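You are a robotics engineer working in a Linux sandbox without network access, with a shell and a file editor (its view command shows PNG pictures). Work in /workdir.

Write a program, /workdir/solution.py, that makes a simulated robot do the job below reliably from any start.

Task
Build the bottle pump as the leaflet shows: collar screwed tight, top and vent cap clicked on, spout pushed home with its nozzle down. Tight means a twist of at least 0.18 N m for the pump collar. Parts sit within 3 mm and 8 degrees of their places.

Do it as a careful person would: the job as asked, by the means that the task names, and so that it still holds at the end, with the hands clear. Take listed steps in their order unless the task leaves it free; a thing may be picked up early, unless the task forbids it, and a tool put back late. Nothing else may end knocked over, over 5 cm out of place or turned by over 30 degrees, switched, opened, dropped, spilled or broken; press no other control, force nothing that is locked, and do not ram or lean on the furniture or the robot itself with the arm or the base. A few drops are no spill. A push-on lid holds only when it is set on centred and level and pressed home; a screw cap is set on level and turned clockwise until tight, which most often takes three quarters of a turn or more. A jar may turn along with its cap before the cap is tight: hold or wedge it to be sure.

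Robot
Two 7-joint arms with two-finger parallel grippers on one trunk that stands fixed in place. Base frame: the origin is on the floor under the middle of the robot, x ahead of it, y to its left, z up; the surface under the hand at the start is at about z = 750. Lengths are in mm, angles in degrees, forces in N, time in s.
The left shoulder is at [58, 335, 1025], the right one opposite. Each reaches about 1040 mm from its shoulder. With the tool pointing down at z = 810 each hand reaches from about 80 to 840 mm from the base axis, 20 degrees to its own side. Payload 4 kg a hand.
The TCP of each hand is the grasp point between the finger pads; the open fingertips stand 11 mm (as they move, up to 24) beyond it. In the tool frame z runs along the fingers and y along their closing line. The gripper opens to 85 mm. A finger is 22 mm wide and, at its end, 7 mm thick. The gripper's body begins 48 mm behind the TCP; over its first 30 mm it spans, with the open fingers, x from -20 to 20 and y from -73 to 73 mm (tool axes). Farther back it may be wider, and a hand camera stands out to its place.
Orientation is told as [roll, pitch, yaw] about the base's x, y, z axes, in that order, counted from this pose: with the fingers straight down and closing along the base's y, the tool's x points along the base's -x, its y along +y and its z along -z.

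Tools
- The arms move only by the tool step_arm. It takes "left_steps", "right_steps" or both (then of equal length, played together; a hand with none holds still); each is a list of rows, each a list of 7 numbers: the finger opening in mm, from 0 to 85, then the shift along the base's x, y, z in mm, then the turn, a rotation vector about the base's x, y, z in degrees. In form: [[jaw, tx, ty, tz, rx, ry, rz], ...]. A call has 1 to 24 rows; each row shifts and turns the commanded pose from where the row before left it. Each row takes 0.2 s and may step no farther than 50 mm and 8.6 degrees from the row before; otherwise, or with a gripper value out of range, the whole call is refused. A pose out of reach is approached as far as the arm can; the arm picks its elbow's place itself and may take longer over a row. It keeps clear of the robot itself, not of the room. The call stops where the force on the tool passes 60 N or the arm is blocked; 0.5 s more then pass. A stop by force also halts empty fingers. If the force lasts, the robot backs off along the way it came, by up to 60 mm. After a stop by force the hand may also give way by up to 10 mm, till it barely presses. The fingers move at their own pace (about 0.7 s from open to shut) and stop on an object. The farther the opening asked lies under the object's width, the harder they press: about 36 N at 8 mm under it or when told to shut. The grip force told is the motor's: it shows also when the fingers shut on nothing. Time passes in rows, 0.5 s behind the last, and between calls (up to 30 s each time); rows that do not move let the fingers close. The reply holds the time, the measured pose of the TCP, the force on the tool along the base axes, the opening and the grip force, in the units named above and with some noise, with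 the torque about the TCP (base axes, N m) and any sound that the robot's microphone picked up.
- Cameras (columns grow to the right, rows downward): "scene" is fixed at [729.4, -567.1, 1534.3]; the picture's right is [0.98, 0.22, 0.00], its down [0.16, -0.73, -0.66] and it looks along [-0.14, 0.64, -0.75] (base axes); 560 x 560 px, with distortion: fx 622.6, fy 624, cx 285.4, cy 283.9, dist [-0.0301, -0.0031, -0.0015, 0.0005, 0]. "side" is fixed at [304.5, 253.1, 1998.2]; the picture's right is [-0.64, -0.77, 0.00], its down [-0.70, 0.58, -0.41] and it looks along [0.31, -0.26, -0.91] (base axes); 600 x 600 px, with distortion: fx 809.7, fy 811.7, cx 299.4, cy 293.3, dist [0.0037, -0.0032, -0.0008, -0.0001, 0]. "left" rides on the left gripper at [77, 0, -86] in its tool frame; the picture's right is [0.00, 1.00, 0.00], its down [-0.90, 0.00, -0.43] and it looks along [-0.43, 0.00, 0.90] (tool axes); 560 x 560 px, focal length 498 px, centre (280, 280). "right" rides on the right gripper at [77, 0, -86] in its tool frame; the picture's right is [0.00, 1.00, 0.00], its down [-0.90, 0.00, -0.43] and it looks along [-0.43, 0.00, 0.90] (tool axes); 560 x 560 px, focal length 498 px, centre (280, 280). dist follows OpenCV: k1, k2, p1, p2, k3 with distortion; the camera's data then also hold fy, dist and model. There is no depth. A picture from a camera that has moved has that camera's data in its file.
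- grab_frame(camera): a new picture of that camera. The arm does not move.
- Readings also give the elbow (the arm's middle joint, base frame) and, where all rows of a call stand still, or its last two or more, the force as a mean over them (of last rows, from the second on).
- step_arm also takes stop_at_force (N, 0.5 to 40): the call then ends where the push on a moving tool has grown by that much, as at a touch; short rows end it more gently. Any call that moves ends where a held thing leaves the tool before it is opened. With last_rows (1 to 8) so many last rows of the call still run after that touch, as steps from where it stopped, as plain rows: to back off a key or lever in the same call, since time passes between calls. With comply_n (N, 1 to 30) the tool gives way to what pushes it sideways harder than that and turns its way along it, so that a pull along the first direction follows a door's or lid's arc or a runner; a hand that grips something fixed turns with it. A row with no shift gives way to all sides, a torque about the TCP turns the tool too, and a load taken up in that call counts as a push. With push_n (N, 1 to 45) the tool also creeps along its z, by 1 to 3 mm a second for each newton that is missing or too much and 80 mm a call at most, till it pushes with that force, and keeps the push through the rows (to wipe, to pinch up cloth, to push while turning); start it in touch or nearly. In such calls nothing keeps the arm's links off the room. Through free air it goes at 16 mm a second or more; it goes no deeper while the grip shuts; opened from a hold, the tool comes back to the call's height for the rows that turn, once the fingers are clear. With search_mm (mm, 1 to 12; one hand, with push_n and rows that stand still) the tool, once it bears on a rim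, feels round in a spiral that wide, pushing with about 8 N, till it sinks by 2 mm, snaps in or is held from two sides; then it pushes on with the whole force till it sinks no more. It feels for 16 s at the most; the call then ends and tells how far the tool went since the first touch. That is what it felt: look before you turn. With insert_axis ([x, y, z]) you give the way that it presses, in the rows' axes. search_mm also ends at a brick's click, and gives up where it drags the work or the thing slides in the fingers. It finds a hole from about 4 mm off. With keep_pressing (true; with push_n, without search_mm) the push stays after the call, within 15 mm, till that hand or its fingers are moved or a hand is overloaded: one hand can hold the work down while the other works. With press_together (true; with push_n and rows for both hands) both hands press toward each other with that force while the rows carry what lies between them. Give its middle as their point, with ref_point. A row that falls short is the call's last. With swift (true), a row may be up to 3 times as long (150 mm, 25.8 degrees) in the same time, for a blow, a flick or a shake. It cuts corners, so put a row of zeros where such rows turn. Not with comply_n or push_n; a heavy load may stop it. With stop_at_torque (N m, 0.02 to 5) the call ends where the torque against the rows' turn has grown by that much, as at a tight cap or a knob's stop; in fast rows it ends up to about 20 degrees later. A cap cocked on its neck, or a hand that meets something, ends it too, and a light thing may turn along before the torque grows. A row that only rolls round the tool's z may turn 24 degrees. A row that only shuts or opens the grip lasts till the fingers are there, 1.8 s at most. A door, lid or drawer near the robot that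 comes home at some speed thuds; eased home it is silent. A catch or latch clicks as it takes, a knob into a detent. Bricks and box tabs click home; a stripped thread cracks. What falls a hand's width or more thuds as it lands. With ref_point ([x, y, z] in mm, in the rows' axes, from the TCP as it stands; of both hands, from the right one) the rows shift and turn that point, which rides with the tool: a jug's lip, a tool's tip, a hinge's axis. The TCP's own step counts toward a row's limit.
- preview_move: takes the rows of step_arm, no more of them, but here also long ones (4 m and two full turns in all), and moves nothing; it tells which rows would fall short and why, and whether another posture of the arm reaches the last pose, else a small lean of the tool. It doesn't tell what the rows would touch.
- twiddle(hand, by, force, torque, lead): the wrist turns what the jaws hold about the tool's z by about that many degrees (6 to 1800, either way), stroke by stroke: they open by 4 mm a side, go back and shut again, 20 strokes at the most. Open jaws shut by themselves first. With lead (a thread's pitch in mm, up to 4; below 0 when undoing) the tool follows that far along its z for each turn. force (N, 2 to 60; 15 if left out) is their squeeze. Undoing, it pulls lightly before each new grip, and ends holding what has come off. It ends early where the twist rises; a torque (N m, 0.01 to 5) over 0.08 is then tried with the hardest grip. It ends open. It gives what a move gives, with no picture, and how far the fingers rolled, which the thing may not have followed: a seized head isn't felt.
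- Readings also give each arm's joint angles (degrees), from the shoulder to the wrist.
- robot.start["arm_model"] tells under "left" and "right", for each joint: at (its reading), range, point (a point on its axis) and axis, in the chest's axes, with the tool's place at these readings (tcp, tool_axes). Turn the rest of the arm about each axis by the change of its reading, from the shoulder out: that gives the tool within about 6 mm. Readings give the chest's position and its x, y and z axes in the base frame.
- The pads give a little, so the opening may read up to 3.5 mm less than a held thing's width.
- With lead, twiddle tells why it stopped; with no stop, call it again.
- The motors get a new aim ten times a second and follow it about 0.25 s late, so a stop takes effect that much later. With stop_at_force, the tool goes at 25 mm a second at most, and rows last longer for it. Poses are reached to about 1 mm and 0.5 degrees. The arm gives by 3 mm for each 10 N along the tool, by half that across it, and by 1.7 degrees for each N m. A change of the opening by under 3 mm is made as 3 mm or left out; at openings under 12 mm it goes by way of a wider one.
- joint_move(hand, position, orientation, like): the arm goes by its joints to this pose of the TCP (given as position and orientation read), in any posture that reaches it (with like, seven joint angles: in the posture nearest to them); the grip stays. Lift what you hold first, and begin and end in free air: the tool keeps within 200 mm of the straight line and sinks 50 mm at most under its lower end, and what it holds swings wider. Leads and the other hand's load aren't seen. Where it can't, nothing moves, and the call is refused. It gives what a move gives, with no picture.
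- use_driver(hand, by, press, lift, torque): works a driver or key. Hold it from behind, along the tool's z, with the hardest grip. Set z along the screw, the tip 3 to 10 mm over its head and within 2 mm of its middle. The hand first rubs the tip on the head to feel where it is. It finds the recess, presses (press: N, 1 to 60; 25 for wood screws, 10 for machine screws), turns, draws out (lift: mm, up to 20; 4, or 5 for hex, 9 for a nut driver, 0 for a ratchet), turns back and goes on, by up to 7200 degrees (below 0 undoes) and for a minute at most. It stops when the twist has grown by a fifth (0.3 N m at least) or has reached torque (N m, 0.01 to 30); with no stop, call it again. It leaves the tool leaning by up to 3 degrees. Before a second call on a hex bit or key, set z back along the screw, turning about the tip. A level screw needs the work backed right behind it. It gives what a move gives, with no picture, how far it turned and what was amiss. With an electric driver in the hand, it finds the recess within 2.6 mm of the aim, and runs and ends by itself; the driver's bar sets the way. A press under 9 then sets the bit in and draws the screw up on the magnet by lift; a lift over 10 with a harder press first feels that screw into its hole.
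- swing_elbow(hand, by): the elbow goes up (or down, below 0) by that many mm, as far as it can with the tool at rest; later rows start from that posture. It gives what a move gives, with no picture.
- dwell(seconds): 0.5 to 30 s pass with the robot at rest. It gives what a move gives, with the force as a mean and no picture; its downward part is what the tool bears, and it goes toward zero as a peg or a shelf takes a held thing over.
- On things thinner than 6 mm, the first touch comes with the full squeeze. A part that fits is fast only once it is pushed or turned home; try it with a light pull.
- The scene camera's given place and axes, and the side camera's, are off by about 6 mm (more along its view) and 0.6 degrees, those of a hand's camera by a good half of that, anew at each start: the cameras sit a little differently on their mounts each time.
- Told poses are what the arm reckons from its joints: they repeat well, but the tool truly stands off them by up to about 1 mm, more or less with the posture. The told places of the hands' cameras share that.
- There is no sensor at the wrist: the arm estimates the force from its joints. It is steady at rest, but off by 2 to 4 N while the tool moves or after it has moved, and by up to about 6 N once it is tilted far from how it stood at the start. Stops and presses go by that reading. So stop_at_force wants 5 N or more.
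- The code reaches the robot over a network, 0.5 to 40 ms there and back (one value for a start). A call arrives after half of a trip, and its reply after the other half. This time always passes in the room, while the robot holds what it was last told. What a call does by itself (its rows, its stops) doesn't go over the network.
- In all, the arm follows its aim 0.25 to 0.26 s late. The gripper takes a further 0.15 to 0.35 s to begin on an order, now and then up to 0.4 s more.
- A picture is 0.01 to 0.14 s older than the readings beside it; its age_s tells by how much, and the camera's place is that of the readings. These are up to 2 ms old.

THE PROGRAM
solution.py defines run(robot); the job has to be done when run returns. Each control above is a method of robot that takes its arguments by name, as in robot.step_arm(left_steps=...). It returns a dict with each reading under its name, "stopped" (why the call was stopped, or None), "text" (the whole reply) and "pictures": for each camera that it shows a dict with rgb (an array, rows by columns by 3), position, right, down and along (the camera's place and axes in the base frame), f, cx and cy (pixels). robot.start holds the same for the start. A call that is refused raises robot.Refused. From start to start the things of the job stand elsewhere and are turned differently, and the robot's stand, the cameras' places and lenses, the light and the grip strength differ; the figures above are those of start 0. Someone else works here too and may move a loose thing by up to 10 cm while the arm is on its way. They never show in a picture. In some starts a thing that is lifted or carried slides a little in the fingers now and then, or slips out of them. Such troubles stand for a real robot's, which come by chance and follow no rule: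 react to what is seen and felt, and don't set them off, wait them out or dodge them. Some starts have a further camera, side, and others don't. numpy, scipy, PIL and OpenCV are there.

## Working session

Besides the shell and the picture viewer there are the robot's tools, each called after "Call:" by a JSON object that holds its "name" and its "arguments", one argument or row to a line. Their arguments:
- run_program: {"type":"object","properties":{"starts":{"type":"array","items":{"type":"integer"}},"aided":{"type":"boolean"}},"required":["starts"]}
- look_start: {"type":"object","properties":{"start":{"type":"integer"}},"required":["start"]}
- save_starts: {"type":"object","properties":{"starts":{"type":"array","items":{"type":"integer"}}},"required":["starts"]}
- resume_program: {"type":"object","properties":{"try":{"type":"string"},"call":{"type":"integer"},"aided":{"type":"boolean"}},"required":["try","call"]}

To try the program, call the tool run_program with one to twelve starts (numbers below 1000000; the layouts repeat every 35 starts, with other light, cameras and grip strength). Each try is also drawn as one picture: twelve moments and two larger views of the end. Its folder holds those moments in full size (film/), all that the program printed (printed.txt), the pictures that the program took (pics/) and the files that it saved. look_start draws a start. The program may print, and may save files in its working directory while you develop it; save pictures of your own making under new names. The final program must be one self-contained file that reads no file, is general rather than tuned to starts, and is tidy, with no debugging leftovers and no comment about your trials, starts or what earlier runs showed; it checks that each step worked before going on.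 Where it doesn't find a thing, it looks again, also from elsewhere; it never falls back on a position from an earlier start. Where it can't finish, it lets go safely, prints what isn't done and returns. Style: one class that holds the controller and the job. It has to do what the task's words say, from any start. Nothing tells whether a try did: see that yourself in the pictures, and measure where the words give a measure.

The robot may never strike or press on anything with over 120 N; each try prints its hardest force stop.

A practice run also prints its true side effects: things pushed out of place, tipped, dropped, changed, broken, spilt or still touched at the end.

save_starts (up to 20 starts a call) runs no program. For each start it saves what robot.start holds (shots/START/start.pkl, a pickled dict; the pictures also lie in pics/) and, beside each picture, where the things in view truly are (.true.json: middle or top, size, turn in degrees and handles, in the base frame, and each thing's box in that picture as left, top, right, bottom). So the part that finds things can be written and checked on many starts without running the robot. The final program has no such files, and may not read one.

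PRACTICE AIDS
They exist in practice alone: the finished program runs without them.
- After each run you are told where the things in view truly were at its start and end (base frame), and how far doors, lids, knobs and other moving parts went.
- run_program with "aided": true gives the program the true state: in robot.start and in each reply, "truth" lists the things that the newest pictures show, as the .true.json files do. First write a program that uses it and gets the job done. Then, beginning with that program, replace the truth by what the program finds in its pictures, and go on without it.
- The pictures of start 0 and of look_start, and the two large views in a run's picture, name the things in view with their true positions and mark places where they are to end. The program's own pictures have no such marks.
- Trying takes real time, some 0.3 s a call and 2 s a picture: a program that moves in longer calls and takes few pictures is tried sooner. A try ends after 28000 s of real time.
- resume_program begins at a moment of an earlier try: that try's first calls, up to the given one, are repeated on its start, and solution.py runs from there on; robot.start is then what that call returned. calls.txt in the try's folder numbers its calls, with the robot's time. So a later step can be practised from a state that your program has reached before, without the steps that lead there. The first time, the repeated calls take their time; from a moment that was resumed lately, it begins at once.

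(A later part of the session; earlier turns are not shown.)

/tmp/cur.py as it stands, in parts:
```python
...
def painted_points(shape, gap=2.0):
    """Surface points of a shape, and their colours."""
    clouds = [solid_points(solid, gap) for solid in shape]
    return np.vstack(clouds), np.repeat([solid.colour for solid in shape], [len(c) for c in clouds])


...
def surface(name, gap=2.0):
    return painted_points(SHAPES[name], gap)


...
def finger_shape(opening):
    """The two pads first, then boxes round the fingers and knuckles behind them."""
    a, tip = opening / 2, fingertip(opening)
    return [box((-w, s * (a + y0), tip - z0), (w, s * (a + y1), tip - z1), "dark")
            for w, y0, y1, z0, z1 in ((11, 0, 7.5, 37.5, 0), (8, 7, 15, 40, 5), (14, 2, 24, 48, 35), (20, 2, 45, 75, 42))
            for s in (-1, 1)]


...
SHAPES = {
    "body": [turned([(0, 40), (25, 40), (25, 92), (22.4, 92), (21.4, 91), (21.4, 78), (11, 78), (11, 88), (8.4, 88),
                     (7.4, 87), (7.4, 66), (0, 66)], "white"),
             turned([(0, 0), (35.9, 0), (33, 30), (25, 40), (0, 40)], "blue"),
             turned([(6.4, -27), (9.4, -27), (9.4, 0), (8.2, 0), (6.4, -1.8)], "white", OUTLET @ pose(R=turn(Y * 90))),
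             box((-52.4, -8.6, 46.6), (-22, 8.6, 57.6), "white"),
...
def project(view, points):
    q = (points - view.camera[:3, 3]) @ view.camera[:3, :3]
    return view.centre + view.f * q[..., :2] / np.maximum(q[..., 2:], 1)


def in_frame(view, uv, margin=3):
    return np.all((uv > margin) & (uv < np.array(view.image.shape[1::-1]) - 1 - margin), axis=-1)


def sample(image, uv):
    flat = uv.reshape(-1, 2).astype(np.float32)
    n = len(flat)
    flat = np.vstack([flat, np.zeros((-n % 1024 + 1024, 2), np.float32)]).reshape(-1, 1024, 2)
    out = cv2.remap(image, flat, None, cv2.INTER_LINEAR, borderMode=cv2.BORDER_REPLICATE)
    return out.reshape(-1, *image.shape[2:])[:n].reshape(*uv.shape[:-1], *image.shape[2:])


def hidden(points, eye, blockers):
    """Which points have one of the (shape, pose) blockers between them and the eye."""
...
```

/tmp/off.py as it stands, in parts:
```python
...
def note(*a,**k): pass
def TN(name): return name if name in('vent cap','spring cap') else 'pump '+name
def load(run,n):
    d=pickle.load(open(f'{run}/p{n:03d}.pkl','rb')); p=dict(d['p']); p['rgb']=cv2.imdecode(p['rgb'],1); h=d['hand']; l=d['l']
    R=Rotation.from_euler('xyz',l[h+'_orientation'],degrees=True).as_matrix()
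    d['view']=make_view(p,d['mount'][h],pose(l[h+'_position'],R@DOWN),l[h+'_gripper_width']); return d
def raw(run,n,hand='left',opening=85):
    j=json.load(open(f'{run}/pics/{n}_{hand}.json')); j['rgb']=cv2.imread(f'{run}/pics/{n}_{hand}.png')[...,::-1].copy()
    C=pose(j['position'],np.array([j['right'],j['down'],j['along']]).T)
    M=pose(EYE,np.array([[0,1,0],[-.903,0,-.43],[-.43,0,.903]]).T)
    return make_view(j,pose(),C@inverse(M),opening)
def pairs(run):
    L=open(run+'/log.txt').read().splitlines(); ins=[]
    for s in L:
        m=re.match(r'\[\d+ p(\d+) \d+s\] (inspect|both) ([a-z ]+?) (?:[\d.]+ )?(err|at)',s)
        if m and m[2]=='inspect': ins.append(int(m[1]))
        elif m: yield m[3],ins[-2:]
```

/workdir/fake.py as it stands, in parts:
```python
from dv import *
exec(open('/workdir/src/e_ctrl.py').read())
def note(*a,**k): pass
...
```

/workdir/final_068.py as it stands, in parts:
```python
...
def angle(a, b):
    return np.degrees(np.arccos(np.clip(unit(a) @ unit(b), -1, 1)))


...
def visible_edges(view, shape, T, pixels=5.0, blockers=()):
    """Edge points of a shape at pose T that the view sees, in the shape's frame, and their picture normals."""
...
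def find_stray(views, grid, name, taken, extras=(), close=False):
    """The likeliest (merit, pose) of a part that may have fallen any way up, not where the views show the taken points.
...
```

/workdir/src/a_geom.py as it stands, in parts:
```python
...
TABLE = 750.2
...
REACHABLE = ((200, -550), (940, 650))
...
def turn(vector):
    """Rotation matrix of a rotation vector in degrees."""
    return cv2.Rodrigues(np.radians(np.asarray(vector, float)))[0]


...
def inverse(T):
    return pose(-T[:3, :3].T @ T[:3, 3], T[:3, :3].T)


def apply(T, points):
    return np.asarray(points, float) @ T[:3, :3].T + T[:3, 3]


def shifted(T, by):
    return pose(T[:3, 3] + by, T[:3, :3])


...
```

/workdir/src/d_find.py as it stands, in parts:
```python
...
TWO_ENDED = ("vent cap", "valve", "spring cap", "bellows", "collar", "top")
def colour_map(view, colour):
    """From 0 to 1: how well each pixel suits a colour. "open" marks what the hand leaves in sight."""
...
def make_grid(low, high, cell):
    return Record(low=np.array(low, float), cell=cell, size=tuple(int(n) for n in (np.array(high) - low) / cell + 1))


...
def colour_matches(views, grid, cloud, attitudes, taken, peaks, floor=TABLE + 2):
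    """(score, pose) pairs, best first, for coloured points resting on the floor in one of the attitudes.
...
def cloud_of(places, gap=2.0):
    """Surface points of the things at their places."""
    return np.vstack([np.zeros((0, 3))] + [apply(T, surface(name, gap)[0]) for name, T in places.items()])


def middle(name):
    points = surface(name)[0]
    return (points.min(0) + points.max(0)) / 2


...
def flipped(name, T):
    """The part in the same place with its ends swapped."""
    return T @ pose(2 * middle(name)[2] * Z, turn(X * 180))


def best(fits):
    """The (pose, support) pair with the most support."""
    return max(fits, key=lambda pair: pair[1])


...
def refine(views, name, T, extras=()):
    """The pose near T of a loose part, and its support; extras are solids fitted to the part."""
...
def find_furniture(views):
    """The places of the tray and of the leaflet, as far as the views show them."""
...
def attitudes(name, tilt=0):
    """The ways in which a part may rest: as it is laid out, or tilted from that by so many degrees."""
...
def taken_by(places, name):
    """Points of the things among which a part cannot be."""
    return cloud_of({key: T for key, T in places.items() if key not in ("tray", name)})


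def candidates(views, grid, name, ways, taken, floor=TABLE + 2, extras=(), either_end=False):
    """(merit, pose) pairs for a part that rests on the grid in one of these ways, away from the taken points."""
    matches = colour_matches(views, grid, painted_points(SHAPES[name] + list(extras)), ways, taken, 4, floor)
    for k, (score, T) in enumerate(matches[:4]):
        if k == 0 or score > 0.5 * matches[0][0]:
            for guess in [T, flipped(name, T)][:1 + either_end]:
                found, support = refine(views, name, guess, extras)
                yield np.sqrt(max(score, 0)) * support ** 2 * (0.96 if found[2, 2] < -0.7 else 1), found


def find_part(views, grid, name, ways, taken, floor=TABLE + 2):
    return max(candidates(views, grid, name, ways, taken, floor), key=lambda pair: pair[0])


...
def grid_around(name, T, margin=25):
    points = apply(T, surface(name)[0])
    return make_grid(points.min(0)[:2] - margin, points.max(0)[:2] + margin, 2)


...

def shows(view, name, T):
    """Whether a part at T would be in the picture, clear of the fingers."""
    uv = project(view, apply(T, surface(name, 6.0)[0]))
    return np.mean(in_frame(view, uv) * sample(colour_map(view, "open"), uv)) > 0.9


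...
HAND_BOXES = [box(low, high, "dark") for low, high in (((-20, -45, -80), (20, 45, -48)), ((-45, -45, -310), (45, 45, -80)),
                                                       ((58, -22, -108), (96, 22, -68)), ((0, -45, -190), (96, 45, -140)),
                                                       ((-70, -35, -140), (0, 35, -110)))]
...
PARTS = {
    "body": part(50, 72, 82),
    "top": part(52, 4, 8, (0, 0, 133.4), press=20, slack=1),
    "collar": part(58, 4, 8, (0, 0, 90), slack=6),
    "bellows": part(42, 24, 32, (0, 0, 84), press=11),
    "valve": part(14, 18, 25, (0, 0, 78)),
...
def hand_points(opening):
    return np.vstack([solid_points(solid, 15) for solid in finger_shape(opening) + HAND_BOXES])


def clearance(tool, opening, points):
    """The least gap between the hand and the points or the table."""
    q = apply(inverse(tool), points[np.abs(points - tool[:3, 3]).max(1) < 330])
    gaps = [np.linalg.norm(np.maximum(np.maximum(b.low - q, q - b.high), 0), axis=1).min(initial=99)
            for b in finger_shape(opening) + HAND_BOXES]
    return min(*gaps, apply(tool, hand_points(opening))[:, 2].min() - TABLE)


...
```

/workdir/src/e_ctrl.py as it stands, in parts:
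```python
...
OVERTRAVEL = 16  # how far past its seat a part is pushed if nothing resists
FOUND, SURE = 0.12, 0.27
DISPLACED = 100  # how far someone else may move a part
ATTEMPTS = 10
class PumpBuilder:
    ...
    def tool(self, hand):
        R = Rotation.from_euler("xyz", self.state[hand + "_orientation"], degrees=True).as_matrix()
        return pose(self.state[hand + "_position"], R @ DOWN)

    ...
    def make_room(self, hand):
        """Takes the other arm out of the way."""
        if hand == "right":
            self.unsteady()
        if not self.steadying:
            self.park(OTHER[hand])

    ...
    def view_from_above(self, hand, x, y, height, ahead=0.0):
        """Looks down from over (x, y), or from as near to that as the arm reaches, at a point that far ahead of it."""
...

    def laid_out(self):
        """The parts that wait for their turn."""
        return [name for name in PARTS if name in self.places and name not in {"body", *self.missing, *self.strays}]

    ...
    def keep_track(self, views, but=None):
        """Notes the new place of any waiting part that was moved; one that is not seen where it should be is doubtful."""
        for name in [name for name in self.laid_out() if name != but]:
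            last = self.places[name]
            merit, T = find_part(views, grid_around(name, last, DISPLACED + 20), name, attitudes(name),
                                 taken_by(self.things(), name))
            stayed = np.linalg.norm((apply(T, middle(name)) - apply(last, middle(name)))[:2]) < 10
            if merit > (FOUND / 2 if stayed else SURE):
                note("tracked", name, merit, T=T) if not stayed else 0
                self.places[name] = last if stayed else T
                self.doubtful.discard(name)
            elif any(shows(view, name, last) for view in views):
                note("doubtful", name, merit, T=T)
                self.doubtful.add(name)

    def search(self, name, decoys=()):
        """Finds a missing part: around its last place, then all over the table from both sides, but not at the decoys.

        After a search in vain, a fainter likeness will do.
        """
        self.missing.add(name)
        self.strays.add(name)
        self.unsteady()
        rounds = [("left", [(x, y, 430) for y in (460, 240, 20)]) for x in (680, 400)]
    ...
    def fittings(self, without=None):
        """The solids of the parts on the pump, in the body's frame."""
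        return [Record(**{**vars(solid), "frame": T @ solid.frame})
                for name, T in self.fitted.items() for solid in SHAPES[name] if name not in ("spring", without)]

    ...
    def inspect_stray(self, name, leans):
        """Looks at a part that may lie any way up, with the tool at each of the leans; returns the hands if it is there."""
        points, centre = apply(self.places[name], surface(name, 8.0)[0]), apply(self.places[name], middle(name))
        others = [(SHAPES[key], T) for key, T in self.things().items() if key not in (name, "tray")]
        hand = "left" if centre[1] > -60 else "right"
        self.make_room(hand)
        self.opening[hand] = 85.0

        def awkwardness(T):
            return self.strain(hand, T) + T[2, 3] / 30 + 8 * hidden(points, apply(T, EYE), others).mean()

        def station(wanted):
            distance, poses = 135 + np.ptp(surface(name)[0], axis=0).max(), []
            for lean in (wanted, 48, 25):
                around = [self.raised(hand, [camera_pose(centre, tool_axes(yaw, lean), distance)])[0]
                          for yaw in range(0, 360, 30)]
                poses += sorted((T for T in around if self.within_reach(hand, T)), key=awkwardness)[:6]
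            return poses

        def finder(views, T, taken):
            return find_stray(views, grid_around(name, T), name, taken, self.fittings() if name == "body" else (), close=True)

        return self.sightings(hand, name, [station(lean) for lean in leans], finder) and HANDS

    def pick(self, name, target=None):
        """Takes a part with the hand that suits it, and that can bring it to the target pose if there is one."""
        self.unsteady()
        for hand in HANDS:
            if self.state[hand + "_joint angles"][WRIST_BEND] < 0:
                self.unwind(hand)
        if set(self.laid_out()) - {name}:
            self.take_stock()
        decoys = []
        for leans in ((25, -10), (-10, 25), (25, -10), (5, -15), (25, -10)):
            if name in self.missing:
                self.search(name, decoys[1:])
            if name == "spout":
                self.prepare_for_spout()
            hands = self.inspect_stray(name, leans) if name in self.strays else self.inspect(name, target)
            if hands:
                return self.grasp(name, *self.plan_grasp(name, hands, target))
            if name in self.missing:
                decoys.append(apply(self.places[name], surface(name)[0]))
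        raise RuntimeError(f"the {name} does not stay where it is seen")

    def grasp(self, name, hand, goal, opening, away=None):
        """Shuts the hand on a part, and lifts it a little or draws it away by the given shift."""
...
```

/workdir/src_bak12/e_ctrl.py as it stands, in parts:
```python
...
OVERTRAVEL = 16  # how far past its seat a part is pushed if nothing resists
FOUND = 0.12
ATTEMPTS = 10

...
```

View /tmp/m.png

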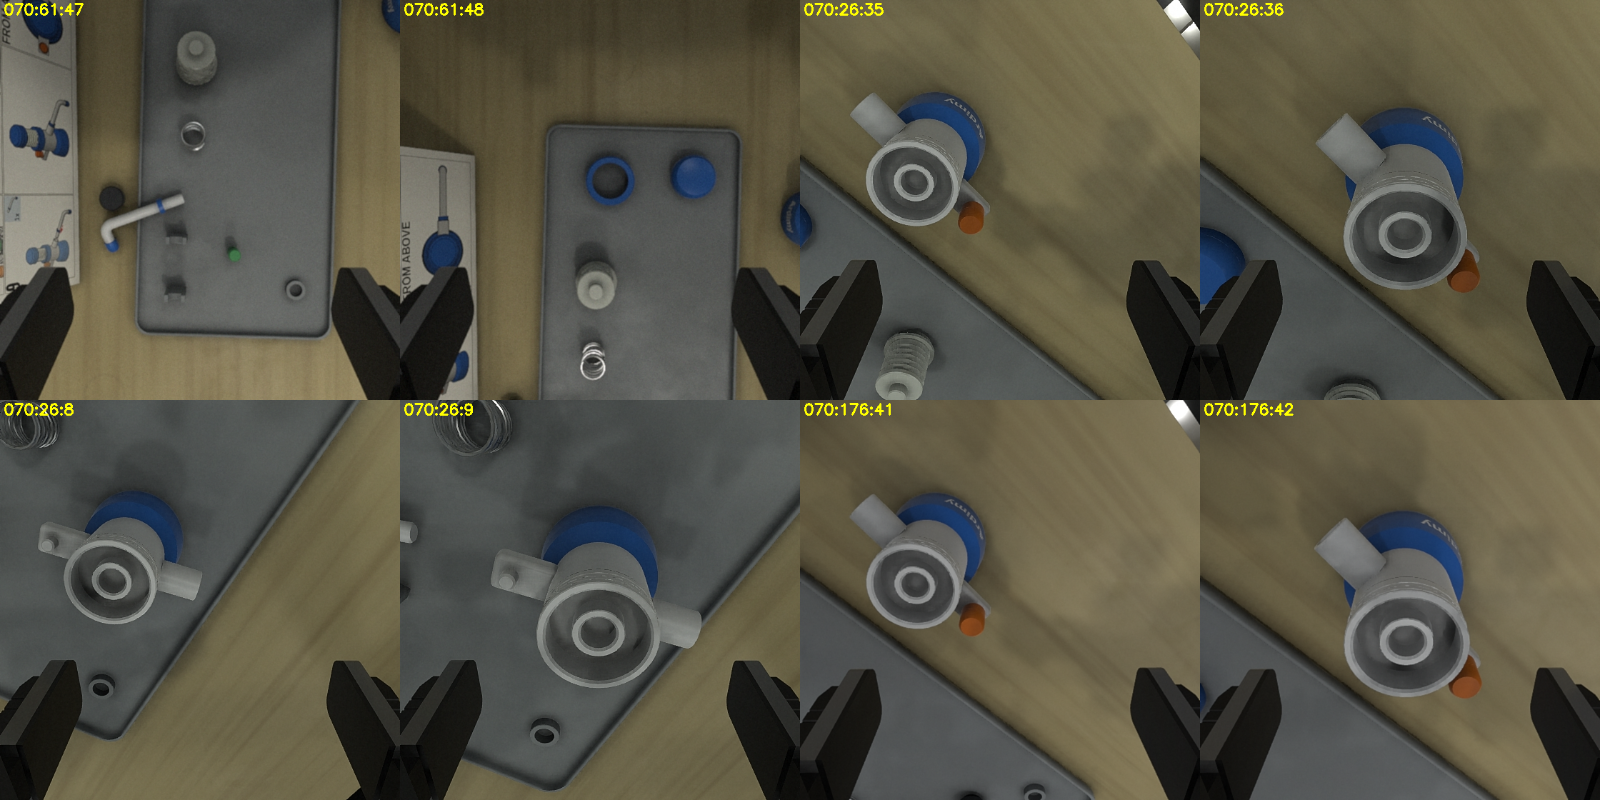

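```bash
cd /workdir && python3 - <<'E'
def sub(f,a,b):
    s=open(f).read(); assert s.count(a)==1,(f,a,s.count(a)); open(f,'w').write(s.replace(a,b))
sub('src/d_find.py','''def shows(view, name, T):
    """Whether a part at T would be in the picture, clear of the fingers."""
    uv = project(view, apply(T, surface(name, 6.0)[0]))
    return np.mean(in_frame(view, uv) * sample(colour_map(view, "open"), uv)) > 0.9
''','''def shows(view, name, T, others):
    """Whether a part at T would be in the picture, clear of the fingers and of the other (shape, pose) things."""
    points = apply(T, surface(name, 6.0)[0])
    uv = project(view, points)
    return np.mean(in_frame(view, uv) * sample(colour_map(view, "open"), uv) * ~hidden(points, view.camera[:3, 3], others)) > 0.8
''')
sub('src/d_find.py','''    q = apply(inverse(tool), points[np.abs(points - tool[:3, 3]).max(1) < 330])
    gaps = [np.linalg.norm(np.maximum(np.maximum(b.low - q, q - b.high), 0), axis=1).min(initial=99)
            for b in finger_shape(opening) + HAND_BOXES]
    return min(*gaps, apply(tool, hand_points(opening))[:, 2].min() - TABLE)
''','''    gap = apply(tool, hand_points(opening))[:, 2].min() - TABLE
    for some in (points[::23], points):
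        if gap > 0:
            q = apply(inverse(tool), some[np.abs(some - tool[:3, 3]).max(1) < 330])
            gap = min(gap, *(np.linalg.norm(np.maximum(np.maximum(b.low - q, q - b.high), 0), axis=1).min(initial=99)
                             for b in finger_shape(opening) + HAND_BOXES))
    return gap
''')
E
cat > /tmp/t3.py <<'E'
exec(open('/tmp/off.py').read())
rng=np.random.default_rng(0)
for run in (sorted(glob.glob('/workdir/runs/070_start*'))+sorted(glob.glob('/workdir/runs/063_start*'))[:6])[int(sys.argv[1])::2]:
    N=len(glob.glob(run+'/p*.pkl')); Ds={n:load(run,n) for n in range(6,N)}
    groups=[('close',[a,b],name) for name,(a,b) in pairs(run)]
    groups+=[('over',[n,n+1],None) for n in Ds if n+1 in Ds and all(abs(Ds[k]['view'].camera[2,3]-1200)<8 for k in (n,n+1))]
    for kind,ns,skip in groups:
        if ns[-1] not in Ds: continue
        D=Ds[ns[-1]]; views=[Ds[n]['view'] for n in ns]
        things={**D['places'],**{k:D['places']['body']@U for k,U in D['fitted'].items()}}
        for name in PARTS:
            if name in D['places'] and name not in('body',skip) and TN(name) in D['tr']:
                others=[(SHAPES[k],U) for k,U in things.items() if k not in(name,'tray')]
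                T=D['places'][name]; err=np.linalg.norm((apply(T,middle(name))-D['tr'][TN(name)]['centre'])[:2])
                for tag,U in (('true' if err<8 else 'off',T),('empty',shifted(T,turn(Z*rng.uniform(0,360))@X*rng.uniform(60,110)))):
                    if tag=='empty' and KDTree(cloud_of({k:V for k,V in things.items() if k!='tray'},5.0)[:,:2]).query(apply(U,surface(name,6.0)[0])[:,:2])[0].min()<6: continue
                    sh=[v for v in views if shows(v,name,U,others)]
                    if sh: print(run[-11:].replace('_start',':'),ns[-1],kind,name.replace(' ','_'),tag,'%.2f'%refine(sh,name,U)[1],flush=True)
E
(OMP_NUM_THREADS=1 timeout 400 python3 /tmp/t3.py 0 > /tmp/o0.txt 2>&1 & OMP_NUM_THREADS=1 timeout 400 python3 /tmp/t3.py 1 > /tmp/o1.txt 2>&1; wait); cat /tmp/o?.txt > /tmp/o.txt; wc -l /tmp/o.txt; python3 - <<'E'
import numpy as np
R=[l.split() for l in open('/tmp/o.txt')]
for kind in ('over','close'):
  for n in sorted({r[3] for r in R}):
    g=lambda t: np.sort([float(r[5]) for r in R if r[2]==kind and r[3]==n and r[4]==t])
    print(kind,n,len(g('true')),'true low',g('true')[:4],'empty',len(g('empty')),g('empty')[::-1][:4],'off',g('off'))
E
```

```text
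772 /tmp/o.txt
over bellows 52 true low [0.58 0.59 0.59 0.61] empty 36 [0.21 0.17 0.17 0.17] off [0.04]
over collar 59 true low [0.65 0.65 0.66 0.66] empty 39 [0.3  0.27 0.27 0.25] off []
over spout 65 true low [0.74 0.75 0.76 0.76] empty 29 [0.38 0.26 0.25 0.24] off []
over spring 39 true low [0.51 0.51 0.52 0.53] empty 21 [0.21 0.21 0.19 0.18] off [0.05]
over spring_cap 45 true low [0.66 0.66 0.67 0.67] empty 33 [0.37 0.26 0.23 0.23] off [0.71 0.82]
over top 65 true low [0.73 0.73 0.75 0.75] empty 55 [0.38 0.25 0.25 0.24] off []
over valve 22 true low [0.55 0.57 0.57 0.6 ] empty 26 [0.35 0.34 0.25 0.22] off [0.06 0.53 0.56 0.65 0.69]
over vent_cap 12 true low [0.68 0.7  0.72 0.73] empty 13 [0.28 0.23 0.21 0.19] off [0.07 0.16 0.17]
close bellows 11 true low [0.6  0.6  0.64 0.64] empty 3 [0.28 0.18 0.09] off [0.04]
close collar 3 true low [0.59 0.61 0.75] empty 0 [] off []
close spout 11 true low [0.67 0.69 0.71 0.72] empty 2 [0.28 0.1 ] off []
close spring 5 true low [0.53 0.55 0.59 0.63] empty 6 [0.08 0.07 0.06 0.04] off []
close spring_cap 9 true low [0.58 0.6  0.72 0.78] empty 11 [0.19 0.12 0.1  0.09] off []
close top 18 true low [0.66 0.75 0.75 0.75] empty 12 [0.29 0.22 0.2  0.2 ] off []
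close valve 15 true low [0.42 0.45 0.61 0.69] empty 19 [0.35 0.26 0.25 0.2 ] off [0.31 0.34 0.38 0.39 0.46 0.5  0.51 0.52]
close vent_cap 7 true low [0.79 0.81 0.83 0.85] empty 8 [0.21 0.17 0.16 0.16] off []
```

```bash
cd /workdir && python3 - <<'E'
def sub(f,a,b):
    s=open(f).read(); assert s.count(a)==1,(f,a,s.count(a)); open(f,'w').write(s.replace(a,b))
f='src/e_ctrl.py'
s=open(f).read()
a=s.index('    def laid_out(self):'); b=s.index('    def search(self')
s=s[:a]+'''    def waiting(self):
        """The parts that wait for their turn."""
        return [name for name in PARTS if name in self.places and name not in {"body", *self.missing, *self.strays}]

    def solids_beside(self, name):
        return [(SHAPES[key], T) for key, T in self.things().items() if key not in (name, "tray")]

    def check_waiting(self, views):
        """A waiting part that the views should show is doubtful unless they do."""
        for name in self.waiting():
            showing = [view for view in views if shows(view, name, self.places[name], self.solids_beside(name))]
            if showing and refine(showing, name, self.places[name])[1] > 0.42:
                self.doubtful.discard(name)
            elif showing:
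                note("doubtful", name, T=self.places[name])
                self.doubtful.add(name)

    def take_stock(self):
        """Looks over the waiting parts and finds again any that was moved, so that the hand does not run into it."""
        spots = np.array([apply(self.places[name], middle(name)) for name in self.waiting()])
        x, y, _ = (spots.min(0) + spots.max(0)) / 2
        self.make_room("left")
        views = [self.view_from_above("left", x, y + aside, 450) for aside in (130, -130)]
        self.check_waiting(views)
        for name in [name for name in self.waiting() if name in self.doubtful]:
            merit, T = find_part(views, grid_around(name, self.places[name], DISPLACED + 20), name, attitudes(name),
                                 taken_by(self.things(), name))
            note("tracked", name, merit, T=T)
            if merit > 1.5 * FOUND:
                self.places[name] = T
                self.doubtful.remove(name)

'''+s[b:]
open(f,'w').write(s)
sub(f,'FOUND, SURE = 0.12, 0.27\n','FOUND = 0.12\n')
sub(f,'''        self.doubtful.discard(name)
        self.keep_track(views, but=name)
''','''        self.check_waiting(views)
        self.doubtful.discard(name)
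''')
sub(f,'''        others = [(SHAPES[key], T) for key, T in self.things().items() if key not in (name, "tray")]
''','''        others = self.solids_beside(name)
''')
sub(f,'''        if set(self.laid_out()) - {name}:
            self.take_stock()
        decoys = []
        for leans in ((25, -10), (-10, 25), (25, -10), (5, -15), (25, -10)):
            if name in self.missing:
                self.search(name, decoys[1:])
''','''        decoys = []
        for attempt, leans in enumerate([(25, -10), (-10, 25), (25, -10), (5, -15), (25, -10)]):
            if name in self.missing:
                self.search(name, decoys[1:])
            if attempt < 2 and set(self.waiting()) - {name}:
                self.take_stock()
            doubted = set(self.doubtful)
''')
sub(f,'''            if hands:
                return self.grasp(''','''            if hands and (attempt or self.doubtful <= doubted):
                return self.grasp(''')
E
cat > /tmp/t4.py <<'E'
exec(open('/tmp/off.py').read())
r='/workdir/runs/069_start26'; v=[raw(r,'323'),raw(r,'328')]
grid=make_grid((450,-150),(800,300),2.5)
for tilt in (0,90):
    ms=colour_matches(v,grid,painted_points(SHAPES['bellows']),attitudes('bellows',tilt),cloud_of({}),4)
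    for sc,T in ms[:4]:
        print(tilt,round(sc,2),apply(T,middle('bellows')).round(),[round(refine(v,'bellows',g)[1],2) for g in (T,flipped('bellows',T))])
w=[load('/workdir/runs/070_start61',n)['view'] for n in (47,48)]
ims=[np.hstack([np.clip(x.image[...,::-1]*1.3,0,255).astype(np.uint8),cv2.cvtColor((colour_map(x,'white')*255).astype(np.uint8),8)]) for x in v+w]
cv2.imwrite('/tmp/m.png',cv2.resize(np.vstack([np.hstack(ims[:2]),np.hstack(ims[2:])]),None,fx=.7,fy=.7))
E
python3 /tmp/t4.py
```

```text
0 0.38 [788. -48. 781.] [np.float64(0.22), np.float64(0.22)]
0 0.37 [785. 128. 781.] [np.float64(0.24), np.float64(0.23)]
0 0.35 [785.  -8. 781.] [np.float64(0.21), np.float64(0.26)]
0 0.34 [785.  92. 781.] [np.float64(0.24), np.float64(0.26)]
90 0.45 [780. 123. 777.] [np.float64(0.24), np.float64(0.24)]
90 0.44 [785. -40. 777.] [np.float64(0.29), np.float64(0.29)]
90 0.44 [782. 123. 777.] [np.float64(0.23), np.float64(0.21)]
90 0.43 [788. -42. 777.] [np.float64(0.3), np.float64(0.29)]
```

View /tmp/m.png

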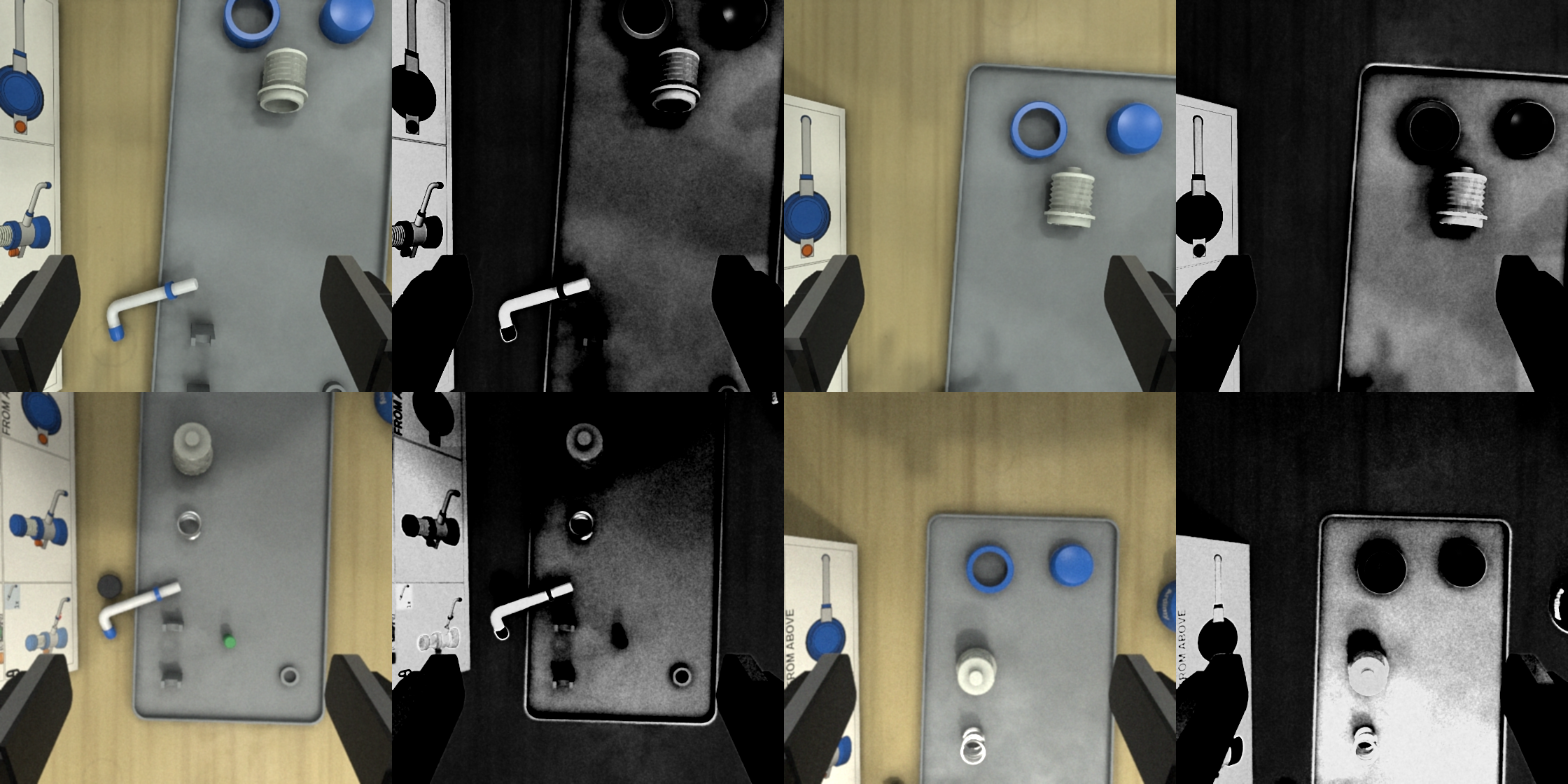

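```bash
cd /workdir && python3 - <<'E'
def sub(f,a,b):
    s=open(f).read(); assert s.count(a)==1,(f,a,s.count(a)); open(f,'w').write(s.replace(a,b))
sub('src/d_find.py','''    """(merit, pose) pairs for a part that rests on the grid in one of these ways, away from the taken points."""
    matches = colour_matches(views, grid, painted_points(SHAPES[name] + list(extras)), ways, taken, 4, floor)
    for k, (score, T) in enumerate(matches[:4]):
        if k == 0 or score > 0.5 * matches[0][0]:
            for guess''','''    """(merit, pose) pairs for a part that rests on the grid in one of these ways, away from the taken points.

    The four best matches of its colours are tried, and then the best at a few other spots.
    """
    matches = colour_matches(views, grid, painted_points(SHAPES[name] + list(extras)), ways, taken, 10, floor)
    tried = []
    for k, (score, T) in enumerate(matches):
        spot = apply(T, middle(name))
        fresh = len(tried) < 10 and score > 0.3 * matches[0][0] and all(np.linalg.norm(spot - other) > 40 for other in tried)
        if k == 0 or (k < 4 and score > 0.5 * matches[0][0]) or fresh:
            tried.append(spot)
            for guess''')
E
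cat > /tmp/t5.py <<'E'
exec(open('/tmp/off.py').read())
import final_068 as OLD, copy
r='/workdir/runs/069_start26'
sv=[raw(r,n) for n in '012 017 021 026 030'.split()]
places=find_furniture(sv)
for name in PARTS:
    t=time.time(); m,T=find_part(sv,make_grid(*REACHABLE,2.5),name,attitudes(name),taken_by(places,name)); t1=time.time()-t
    t=time.time(); m0,T0=OLD.find_part(sv,make_grid(*REACHABLE,2.5),name,attitudes(name),taken_by(places,name)); places[name]=T
    print(name,'%.2f %.2f'%(m,m0),apply(T,middle(name)).round(),'%.1fs %.1fs'%(t1,time.time()-t))
keep={k:places[k] for k in ('leaflet','collar','top','spout')}
import os
ns=sorted(f[:3] for f in os.listdir(r+'/pics') if f.endswith('left.png') and 320<int(f[:3])<440)
print([(n,np.round(json.load(open(f'{r}/pics/{n}_left.json'))['position']).tolist()) for n in ns])
for grp in (['323','328'],ns[2:5]):
  for f in (OLD.find_stray,find_stray):
    v=[raw(r,n) for n in grp]; spots=np.array([x.camera[:2,3] for x in v]); t=time.time()
    m,T=f(v,make_grid(spots.min(0)-260,spots.max(0)+260,2.5),'bellows',taken_by(keep,'bellows'))
    print(grp,'%.2f'%m,apply(T,middle('bellows')).round(),angle(T[:3,2],Z).round(),'%.1fs'%(time.time()-t))
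w=[load('/workdir/runs/070_start61',n) for n in (47,48)]; D=w[1]
for f in (OLD.find_part,find_part):
    m,T=f([x['view'] for x in w],grid_around('bellows',D['places']['bellows'],120),'bellows',attitudes('bellows'),taken_by(D['places'],'bellows')); print('%.2f'%m,apply(T,middle('bellows')).round())
E
python3 /tmp/t5.py
```

```text
body 0.31 0.31 [546. 205. 801.] 8.4s 3.9s
top 0.65 0.65 [516. -51. 766.] 1.0s 0.9s
collar 0.52 0.52 [616. -45. 763.] 0.4s 0.4s
bellows 0.36 0.36 [633.  76. 784.] 1.6s 1.6s
valve 0.38 0.38 [668. 394. 766.] 0.2s 0.2s
vent cap 0.49 0.49 [549.   9. 764.] 0.2s 0.2s
spout 0.53 0.53 [696. 267. 763.] 7.7s 5.7s
spring cap 0.56 0.56 [735. 239. 757.] 1.0s 0.7s
spring 0.45 0.45 [636. 166. 775.] 1.8s 0.5s
[('323', [636.0, 136.0, 1130.0]), ('328', [637.0, 16.0, 1130.0]), ('332', [646.0, -42.0, 935.0]), ('336', [550.0, 74.0, 1130.0]), ('341', [550.0, -45.0, 1131.0]), ('345', [641.0, 453.0, 1180.0]), ('349', [681.0, 240.0, 1181.0]), ('353', [681.0, 21.0, 1180.0]), ('358', [400.0, 460.0, 1180.0]), ('362', [400.0, 241.0, 1180.0]), ('366', [402.0, 19.0, 1180.0]), ('400', [549.0, 76.0, 1130.0]), ('404', [548.0, -45.0, 1130.0]), ('408', [552.0, 15.0, 970.0]), ('412', [646.0, -41.0, 934.0]), ('417', [551.0, 78.0, 1131.0]), ('421', [550.0, -42.0, 1131.0]), ('425', [647.0, -41.0, 934.0]), ('429', [549.0, 75.0, 1130.0]), ('433', [549.0, -44.0, 1131.0]), ('438', [642.0, 453.0, 1180.0])]
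['323', '328'] 0.22 [546.  16. 777.] 93.0 4.0s
['323', '328'] 0.22 [546.  16. 777.] 93.0 6.8s
['332', '336', '341'] 0.08 [372.   3. 774.] 83.0 4.8s
['332', '336', '341'] 0.14 [546.  16. 775.] 98.0 6.9s
0.02 [670. -44. 782.]
0.02 [670. -44. 782.]
```

```bash
cd /workdir && cat > /tmp/t6.py <<'E'
exec(open('/tmp/off.py').read())
import final_068 as OLD
r='/workdir/runs/069_start26'
T0=find_stray([raw(r,'323'),raw(r,'328')],make_grid((480,-60),(620,90),2.5),'bellows',cloud_of({}))[1]
ims=[]
for n in ('332','408','412','425'):
    for f in (OLD.find_stray,find_stray):
        v=raw(r,n); m,T=f([v],grid_around('bellows',T0),'bellows',cloud_of({}),close=True)
        print(n,'%.2f'%m,apply(T,middle('bellows')).round(),angle(T[:3,2],Z).round(),end=' | ')
    U,s=refine([v],'bellows',T0); print('support at known %.2f'%s,'colour',[round(colour_matches([v],grid_around('bellows',T0),painted_points(SHAPES['bellows']),attitudes('bellows',t),cloud_of({}),1)[0][0],2) for t in (0,90)])
    im=np.clip(v.image[...,::-1]*1.3,0,255).astype(np.uint8)
    for u in project(v,apply(U,visible_edges(v,SHAPES['bellows'],U)[0])): cv2.circle(im,(int(u[0]),int(u[1])),1,(0,0,255),-1)
    ims.append(np.vstack([im,cv2.cvtColor((colour_map(v,'white')*255).astype(np.uint8),8)]))
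cv2.imwrite('/tmp/m.png',cv2.resize(np.hstack(ims),None,fx=.7,fy=.7))
E
python3 /tmp/t6.py
```

```text
332 0.04 [532.  42. 768.] 95.0 | 332 0.04 [550.  14. 773.] 2.0 | support at known 0.58 colour [0.19, 0.25]
408 0.09 [549.  16. 770.] 84.0 | 408 0.09 [549.  16. 770.] 84.0 | support at known 0.39 colour [0.22, 0.24]
412 0.04 [548.  15. 772.] 3.0 | 412 0.04 [534.   6. 778.] 103.0 | support at known 0.58 colour [0.18, 0.24]
425 0.04 [535.  41. 774.] 95.0 | 425 0.04 [534.   6. 776.] 106.0 | support at known 0.58 colour [0.18, 0.23]
```

View /tmp/m.png

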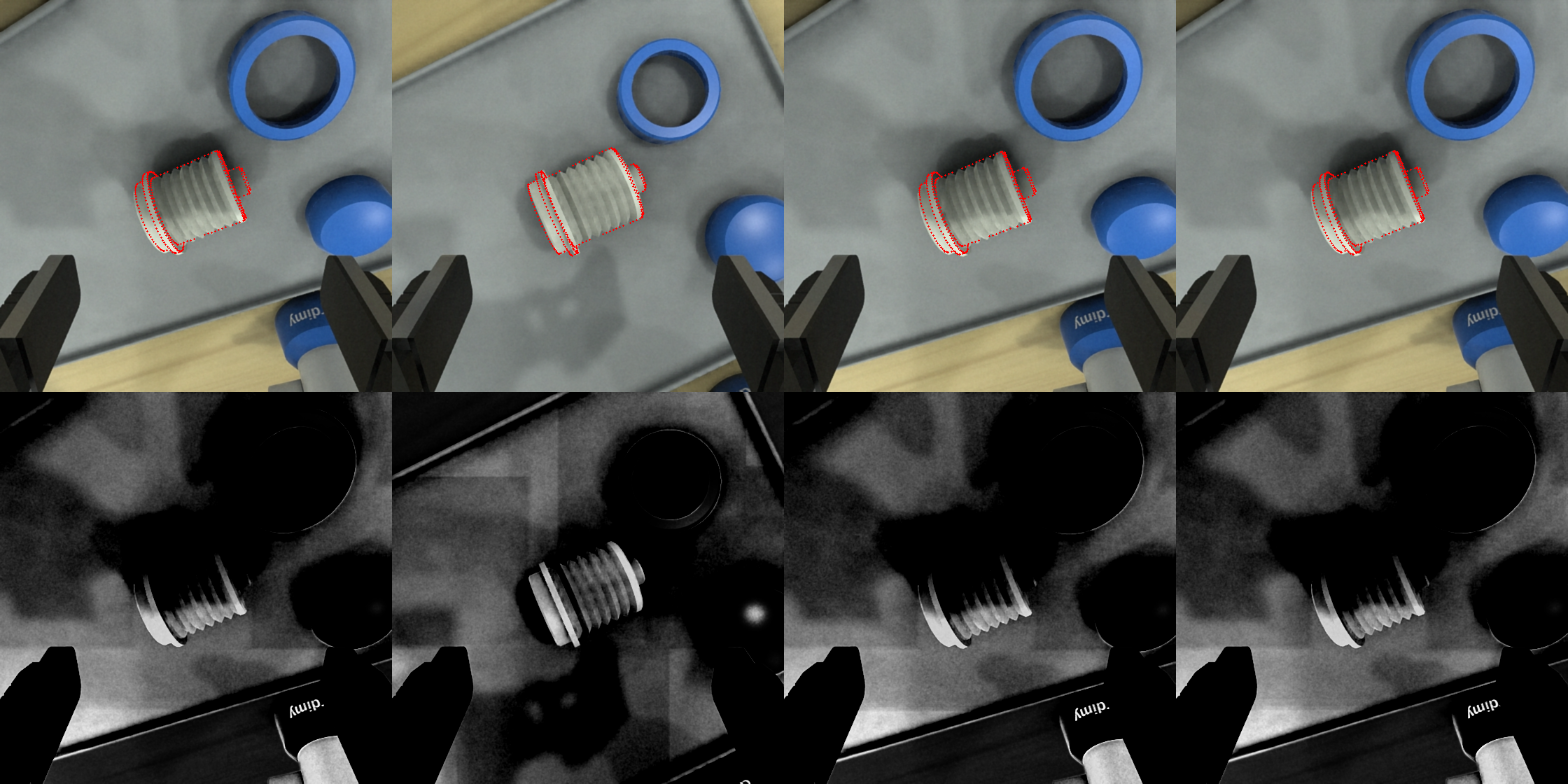

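```bash
cd /workdir && sed -n '/^def candidates/,/^def shows/p' src/d_find.py
```

```text
def candidates(views, grid, name, ways, taken, floor=TABLE + 2, extras=(), either_end=False):
    """(merit, pose) pairs for a part that rests on the grid in one of these ways, away from the taken points.

    The four best matches of its colours are tried, and then the best at a few other spots.
    """
    matches = colour_matches(views, grid, painted_points(SHAPES[name] + list(extras)), ways, taken, 10, floor)
    tried = []
    for k, (score, T) in enumerate(matches):
        spot = apply(T, middle(name))
        fresh = len(tried) < 10 and score > 0.3 * matches[0][0] and all(np.linalg.norm(spot - other) > 40 for other in tried)
        if k == 0 or (k < 4 and score > 0.5 * matches[0][0]) or fresh:
            tried.append(spot)
            for guess in [T, flipped(name, T)][:1 + either_end]:
                found, support = refine(views, name, guess, extras)
                yield np.sqrt(max(score, 0)) * support ** 2 * (0.96 if found[2, 2] < -0.7 else 1), found


def find_part(views, grid, name, ways, taken, floor=TABLE + 2):
    return max(candidates(views, grid, name, ways, taken, floor), key=lambda pair: pair[0])


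def find_stray(views, grid, name, taken, extras=(), close=False):
    """The likeliest (merit, pose) of a part that may have fallen any way up, not where the views show the taken points.

    Close views also show if it leans on something; in them, a pose that explains more edges counts for more.
    """
    def rank(pair):
        edges = sum(len(visible_edges(view, SHAPES[name], pair[1])[0]) for view in views) if close else 1
        return pair[0] * np.sqrt(edges)

    for view in views:
        uv, free = project(view, taken), np.ones_like(colour_map(view, "open"))
        free[tuple(uv[in_frame(view, uv, 0)].astype(int).T[::-1])] = 0
        view.maps["open"] *= cv2.morphologyEx(free, cv2.MORPH_OPEN, np.ones((11, 11)))
    tilts = (0,) if name == "spout" else (0, 45, 90) if close and name in TWO_ENDED else (0, 90)
    return max((pair for tilt in tilts for pair in candidates(views, grid, name, attitudes(name, tilt), taken,
                                                              extras=extras, either_end=name in TWO_ENDED)), key=rank)


def grid_around(name, T, margin=25):
    points = apply(T, surface(name)[0])
    return make_grid(points.min(0)[:2] - margin, points.max(0)[:2] + margin, 2)


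def find_again(views, name, T, taken):
    """(merit, pose) of a part that is expected to rest as at T; it has no merit if it is rather seen on its side."""
    grid = grid_around(name, T)
    merit, found = find_part(views, grid, name, [T[:3, :3]], taken, apply(T, surface(name)[0])[:, 2].min())
    if name not in ("body", "spout"):
        rival, lying = find_part(views, grid, name, attitudes(name, 90), taken)
        if rival > 1.3 * merit and not stands(lying):
            return 0, lying
    return merit, found


def shows(view, name, T, others):
```

```bash
cd /workdir && python3 - <<'E'
def sub(f,a,b):
    s=open(f).read(); assert s.count(a)==1,(f,a,s.count(a)); open(f,'w').write(s.replace(a,b))
f='src/d_find.py'
sub(f,'''def find_stray(views, grid, name, taken, extras=(), close=False):
    """The likeliest (merit, pose) of a part that may have fallen any way up, not where the views show the taken points.

    Close views also show if it leans on something; in them, a pose that explains more edges counts for more.
    """
    def rank(pair):
        edges = sum(len(visible_edges(view, SHAPES[name], pair[1])[0]) for view in views) if close else 1
        return pair[0] * np.sqrt(edges)

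''','''def find_by_edges(views, name, T, extras=()):
    """(merit, pose) of a part near T by its edges alone, which still show where shadows spoil its colour."""
    found, support = refine(views, name, T, extras)
    return 0.5 * support ** 2, found


def find_stray(views, grid, name, taken, extras=(), last=None):
    """The likeliest (merit, pose) of a part that may have fallen any way up, not where the views show the taken points.

    Close views of its last pose also show if it leans on something; in them, a pose that explains more edges counts for more.
    """
    def rank(pair):
        edges = sum(len(visible_edges(view, SHAPES[name], pair[1])[0]) for view in views) if close else 1
        return pair[0] * np.sqrt(edges)

    close = last is not None
''')
sub(f,'''    return max((pair for tilt in tilts for pair in candidates(views, grid, name, attitudes(name, tilt), taken,
                                                              extras=extras, either_end=name in TWO_ENDED)), key=rank)
''','''    pairs = [pair for tilt in tilts for pair in candidates(views, grid, name, attitudes(name, tilt), taken,
                                                           extras=extras, either_end=name in TWO_ENDED)]
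    return max(pairs + [find_by_edges(views, name, last, extras)] if close else pairs, key=rank)
''')
sub(f,'''    merit, found = find_part(views, grid, name, [T[:3, :3]], taken, apply(T, surface(name)[0])[:, 2].min())
''','''    merit, found = best([find_part(views, grid, name, [T[:3, :3]], taken, apply(T, surface(name)[0])[:, 2].min()),
                         find_by_edges(views, name, T)])
''')
sub(f,'''    return max(candidates(views, grid, name, ways, taken, floor), key=lambda pair: pair[0])
''','''    return best(candidates(views, grid, name, ways, taken, floor))
''')
sub('src/e_ctrl.py','''self.fittings() if name == "body" else (), close=True)''','''self.fittings() if name == "body" else (), last=T)''')
E
grep -n "best(" src/*.py | cut -c1-170; sed -n '/^def best/,/^$/p' src/d_find.py
```

```text
src/d_find.py:125:def best(fits):
src/d_find.py:133:    return best(fit(views, SHAPES[name], guess, leeway, axes, apply(inverse(guess), pivot), blockers) for guess in guesses)
src/d_find.py:217:    return best(candidates(views, grid, name, ways, taken, floor))
src/d_find.py:254:    merit, found = best([find_part(views, grid, name, [T[:3, :3]], taken, apply(T, surface(name)[0])[:, 2].min()),
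src/e_ctrl.py:372:            return best(fit_part([view], name, guess, leeway, axes, tips) for guess, leeway in product(guesses, leeways))
src/e_ctrl.py:919:        T, support = best(fit([view], SHAPES["spout"], body @ guess @ pose(R=turn(X * roll)), [4, 0.5, 0.5, 12, droop, 1.5],
def best(fits):
    """The (pose, support) pair with the most support."""
    return max(fits, key=lambda pair: pair[1])
```

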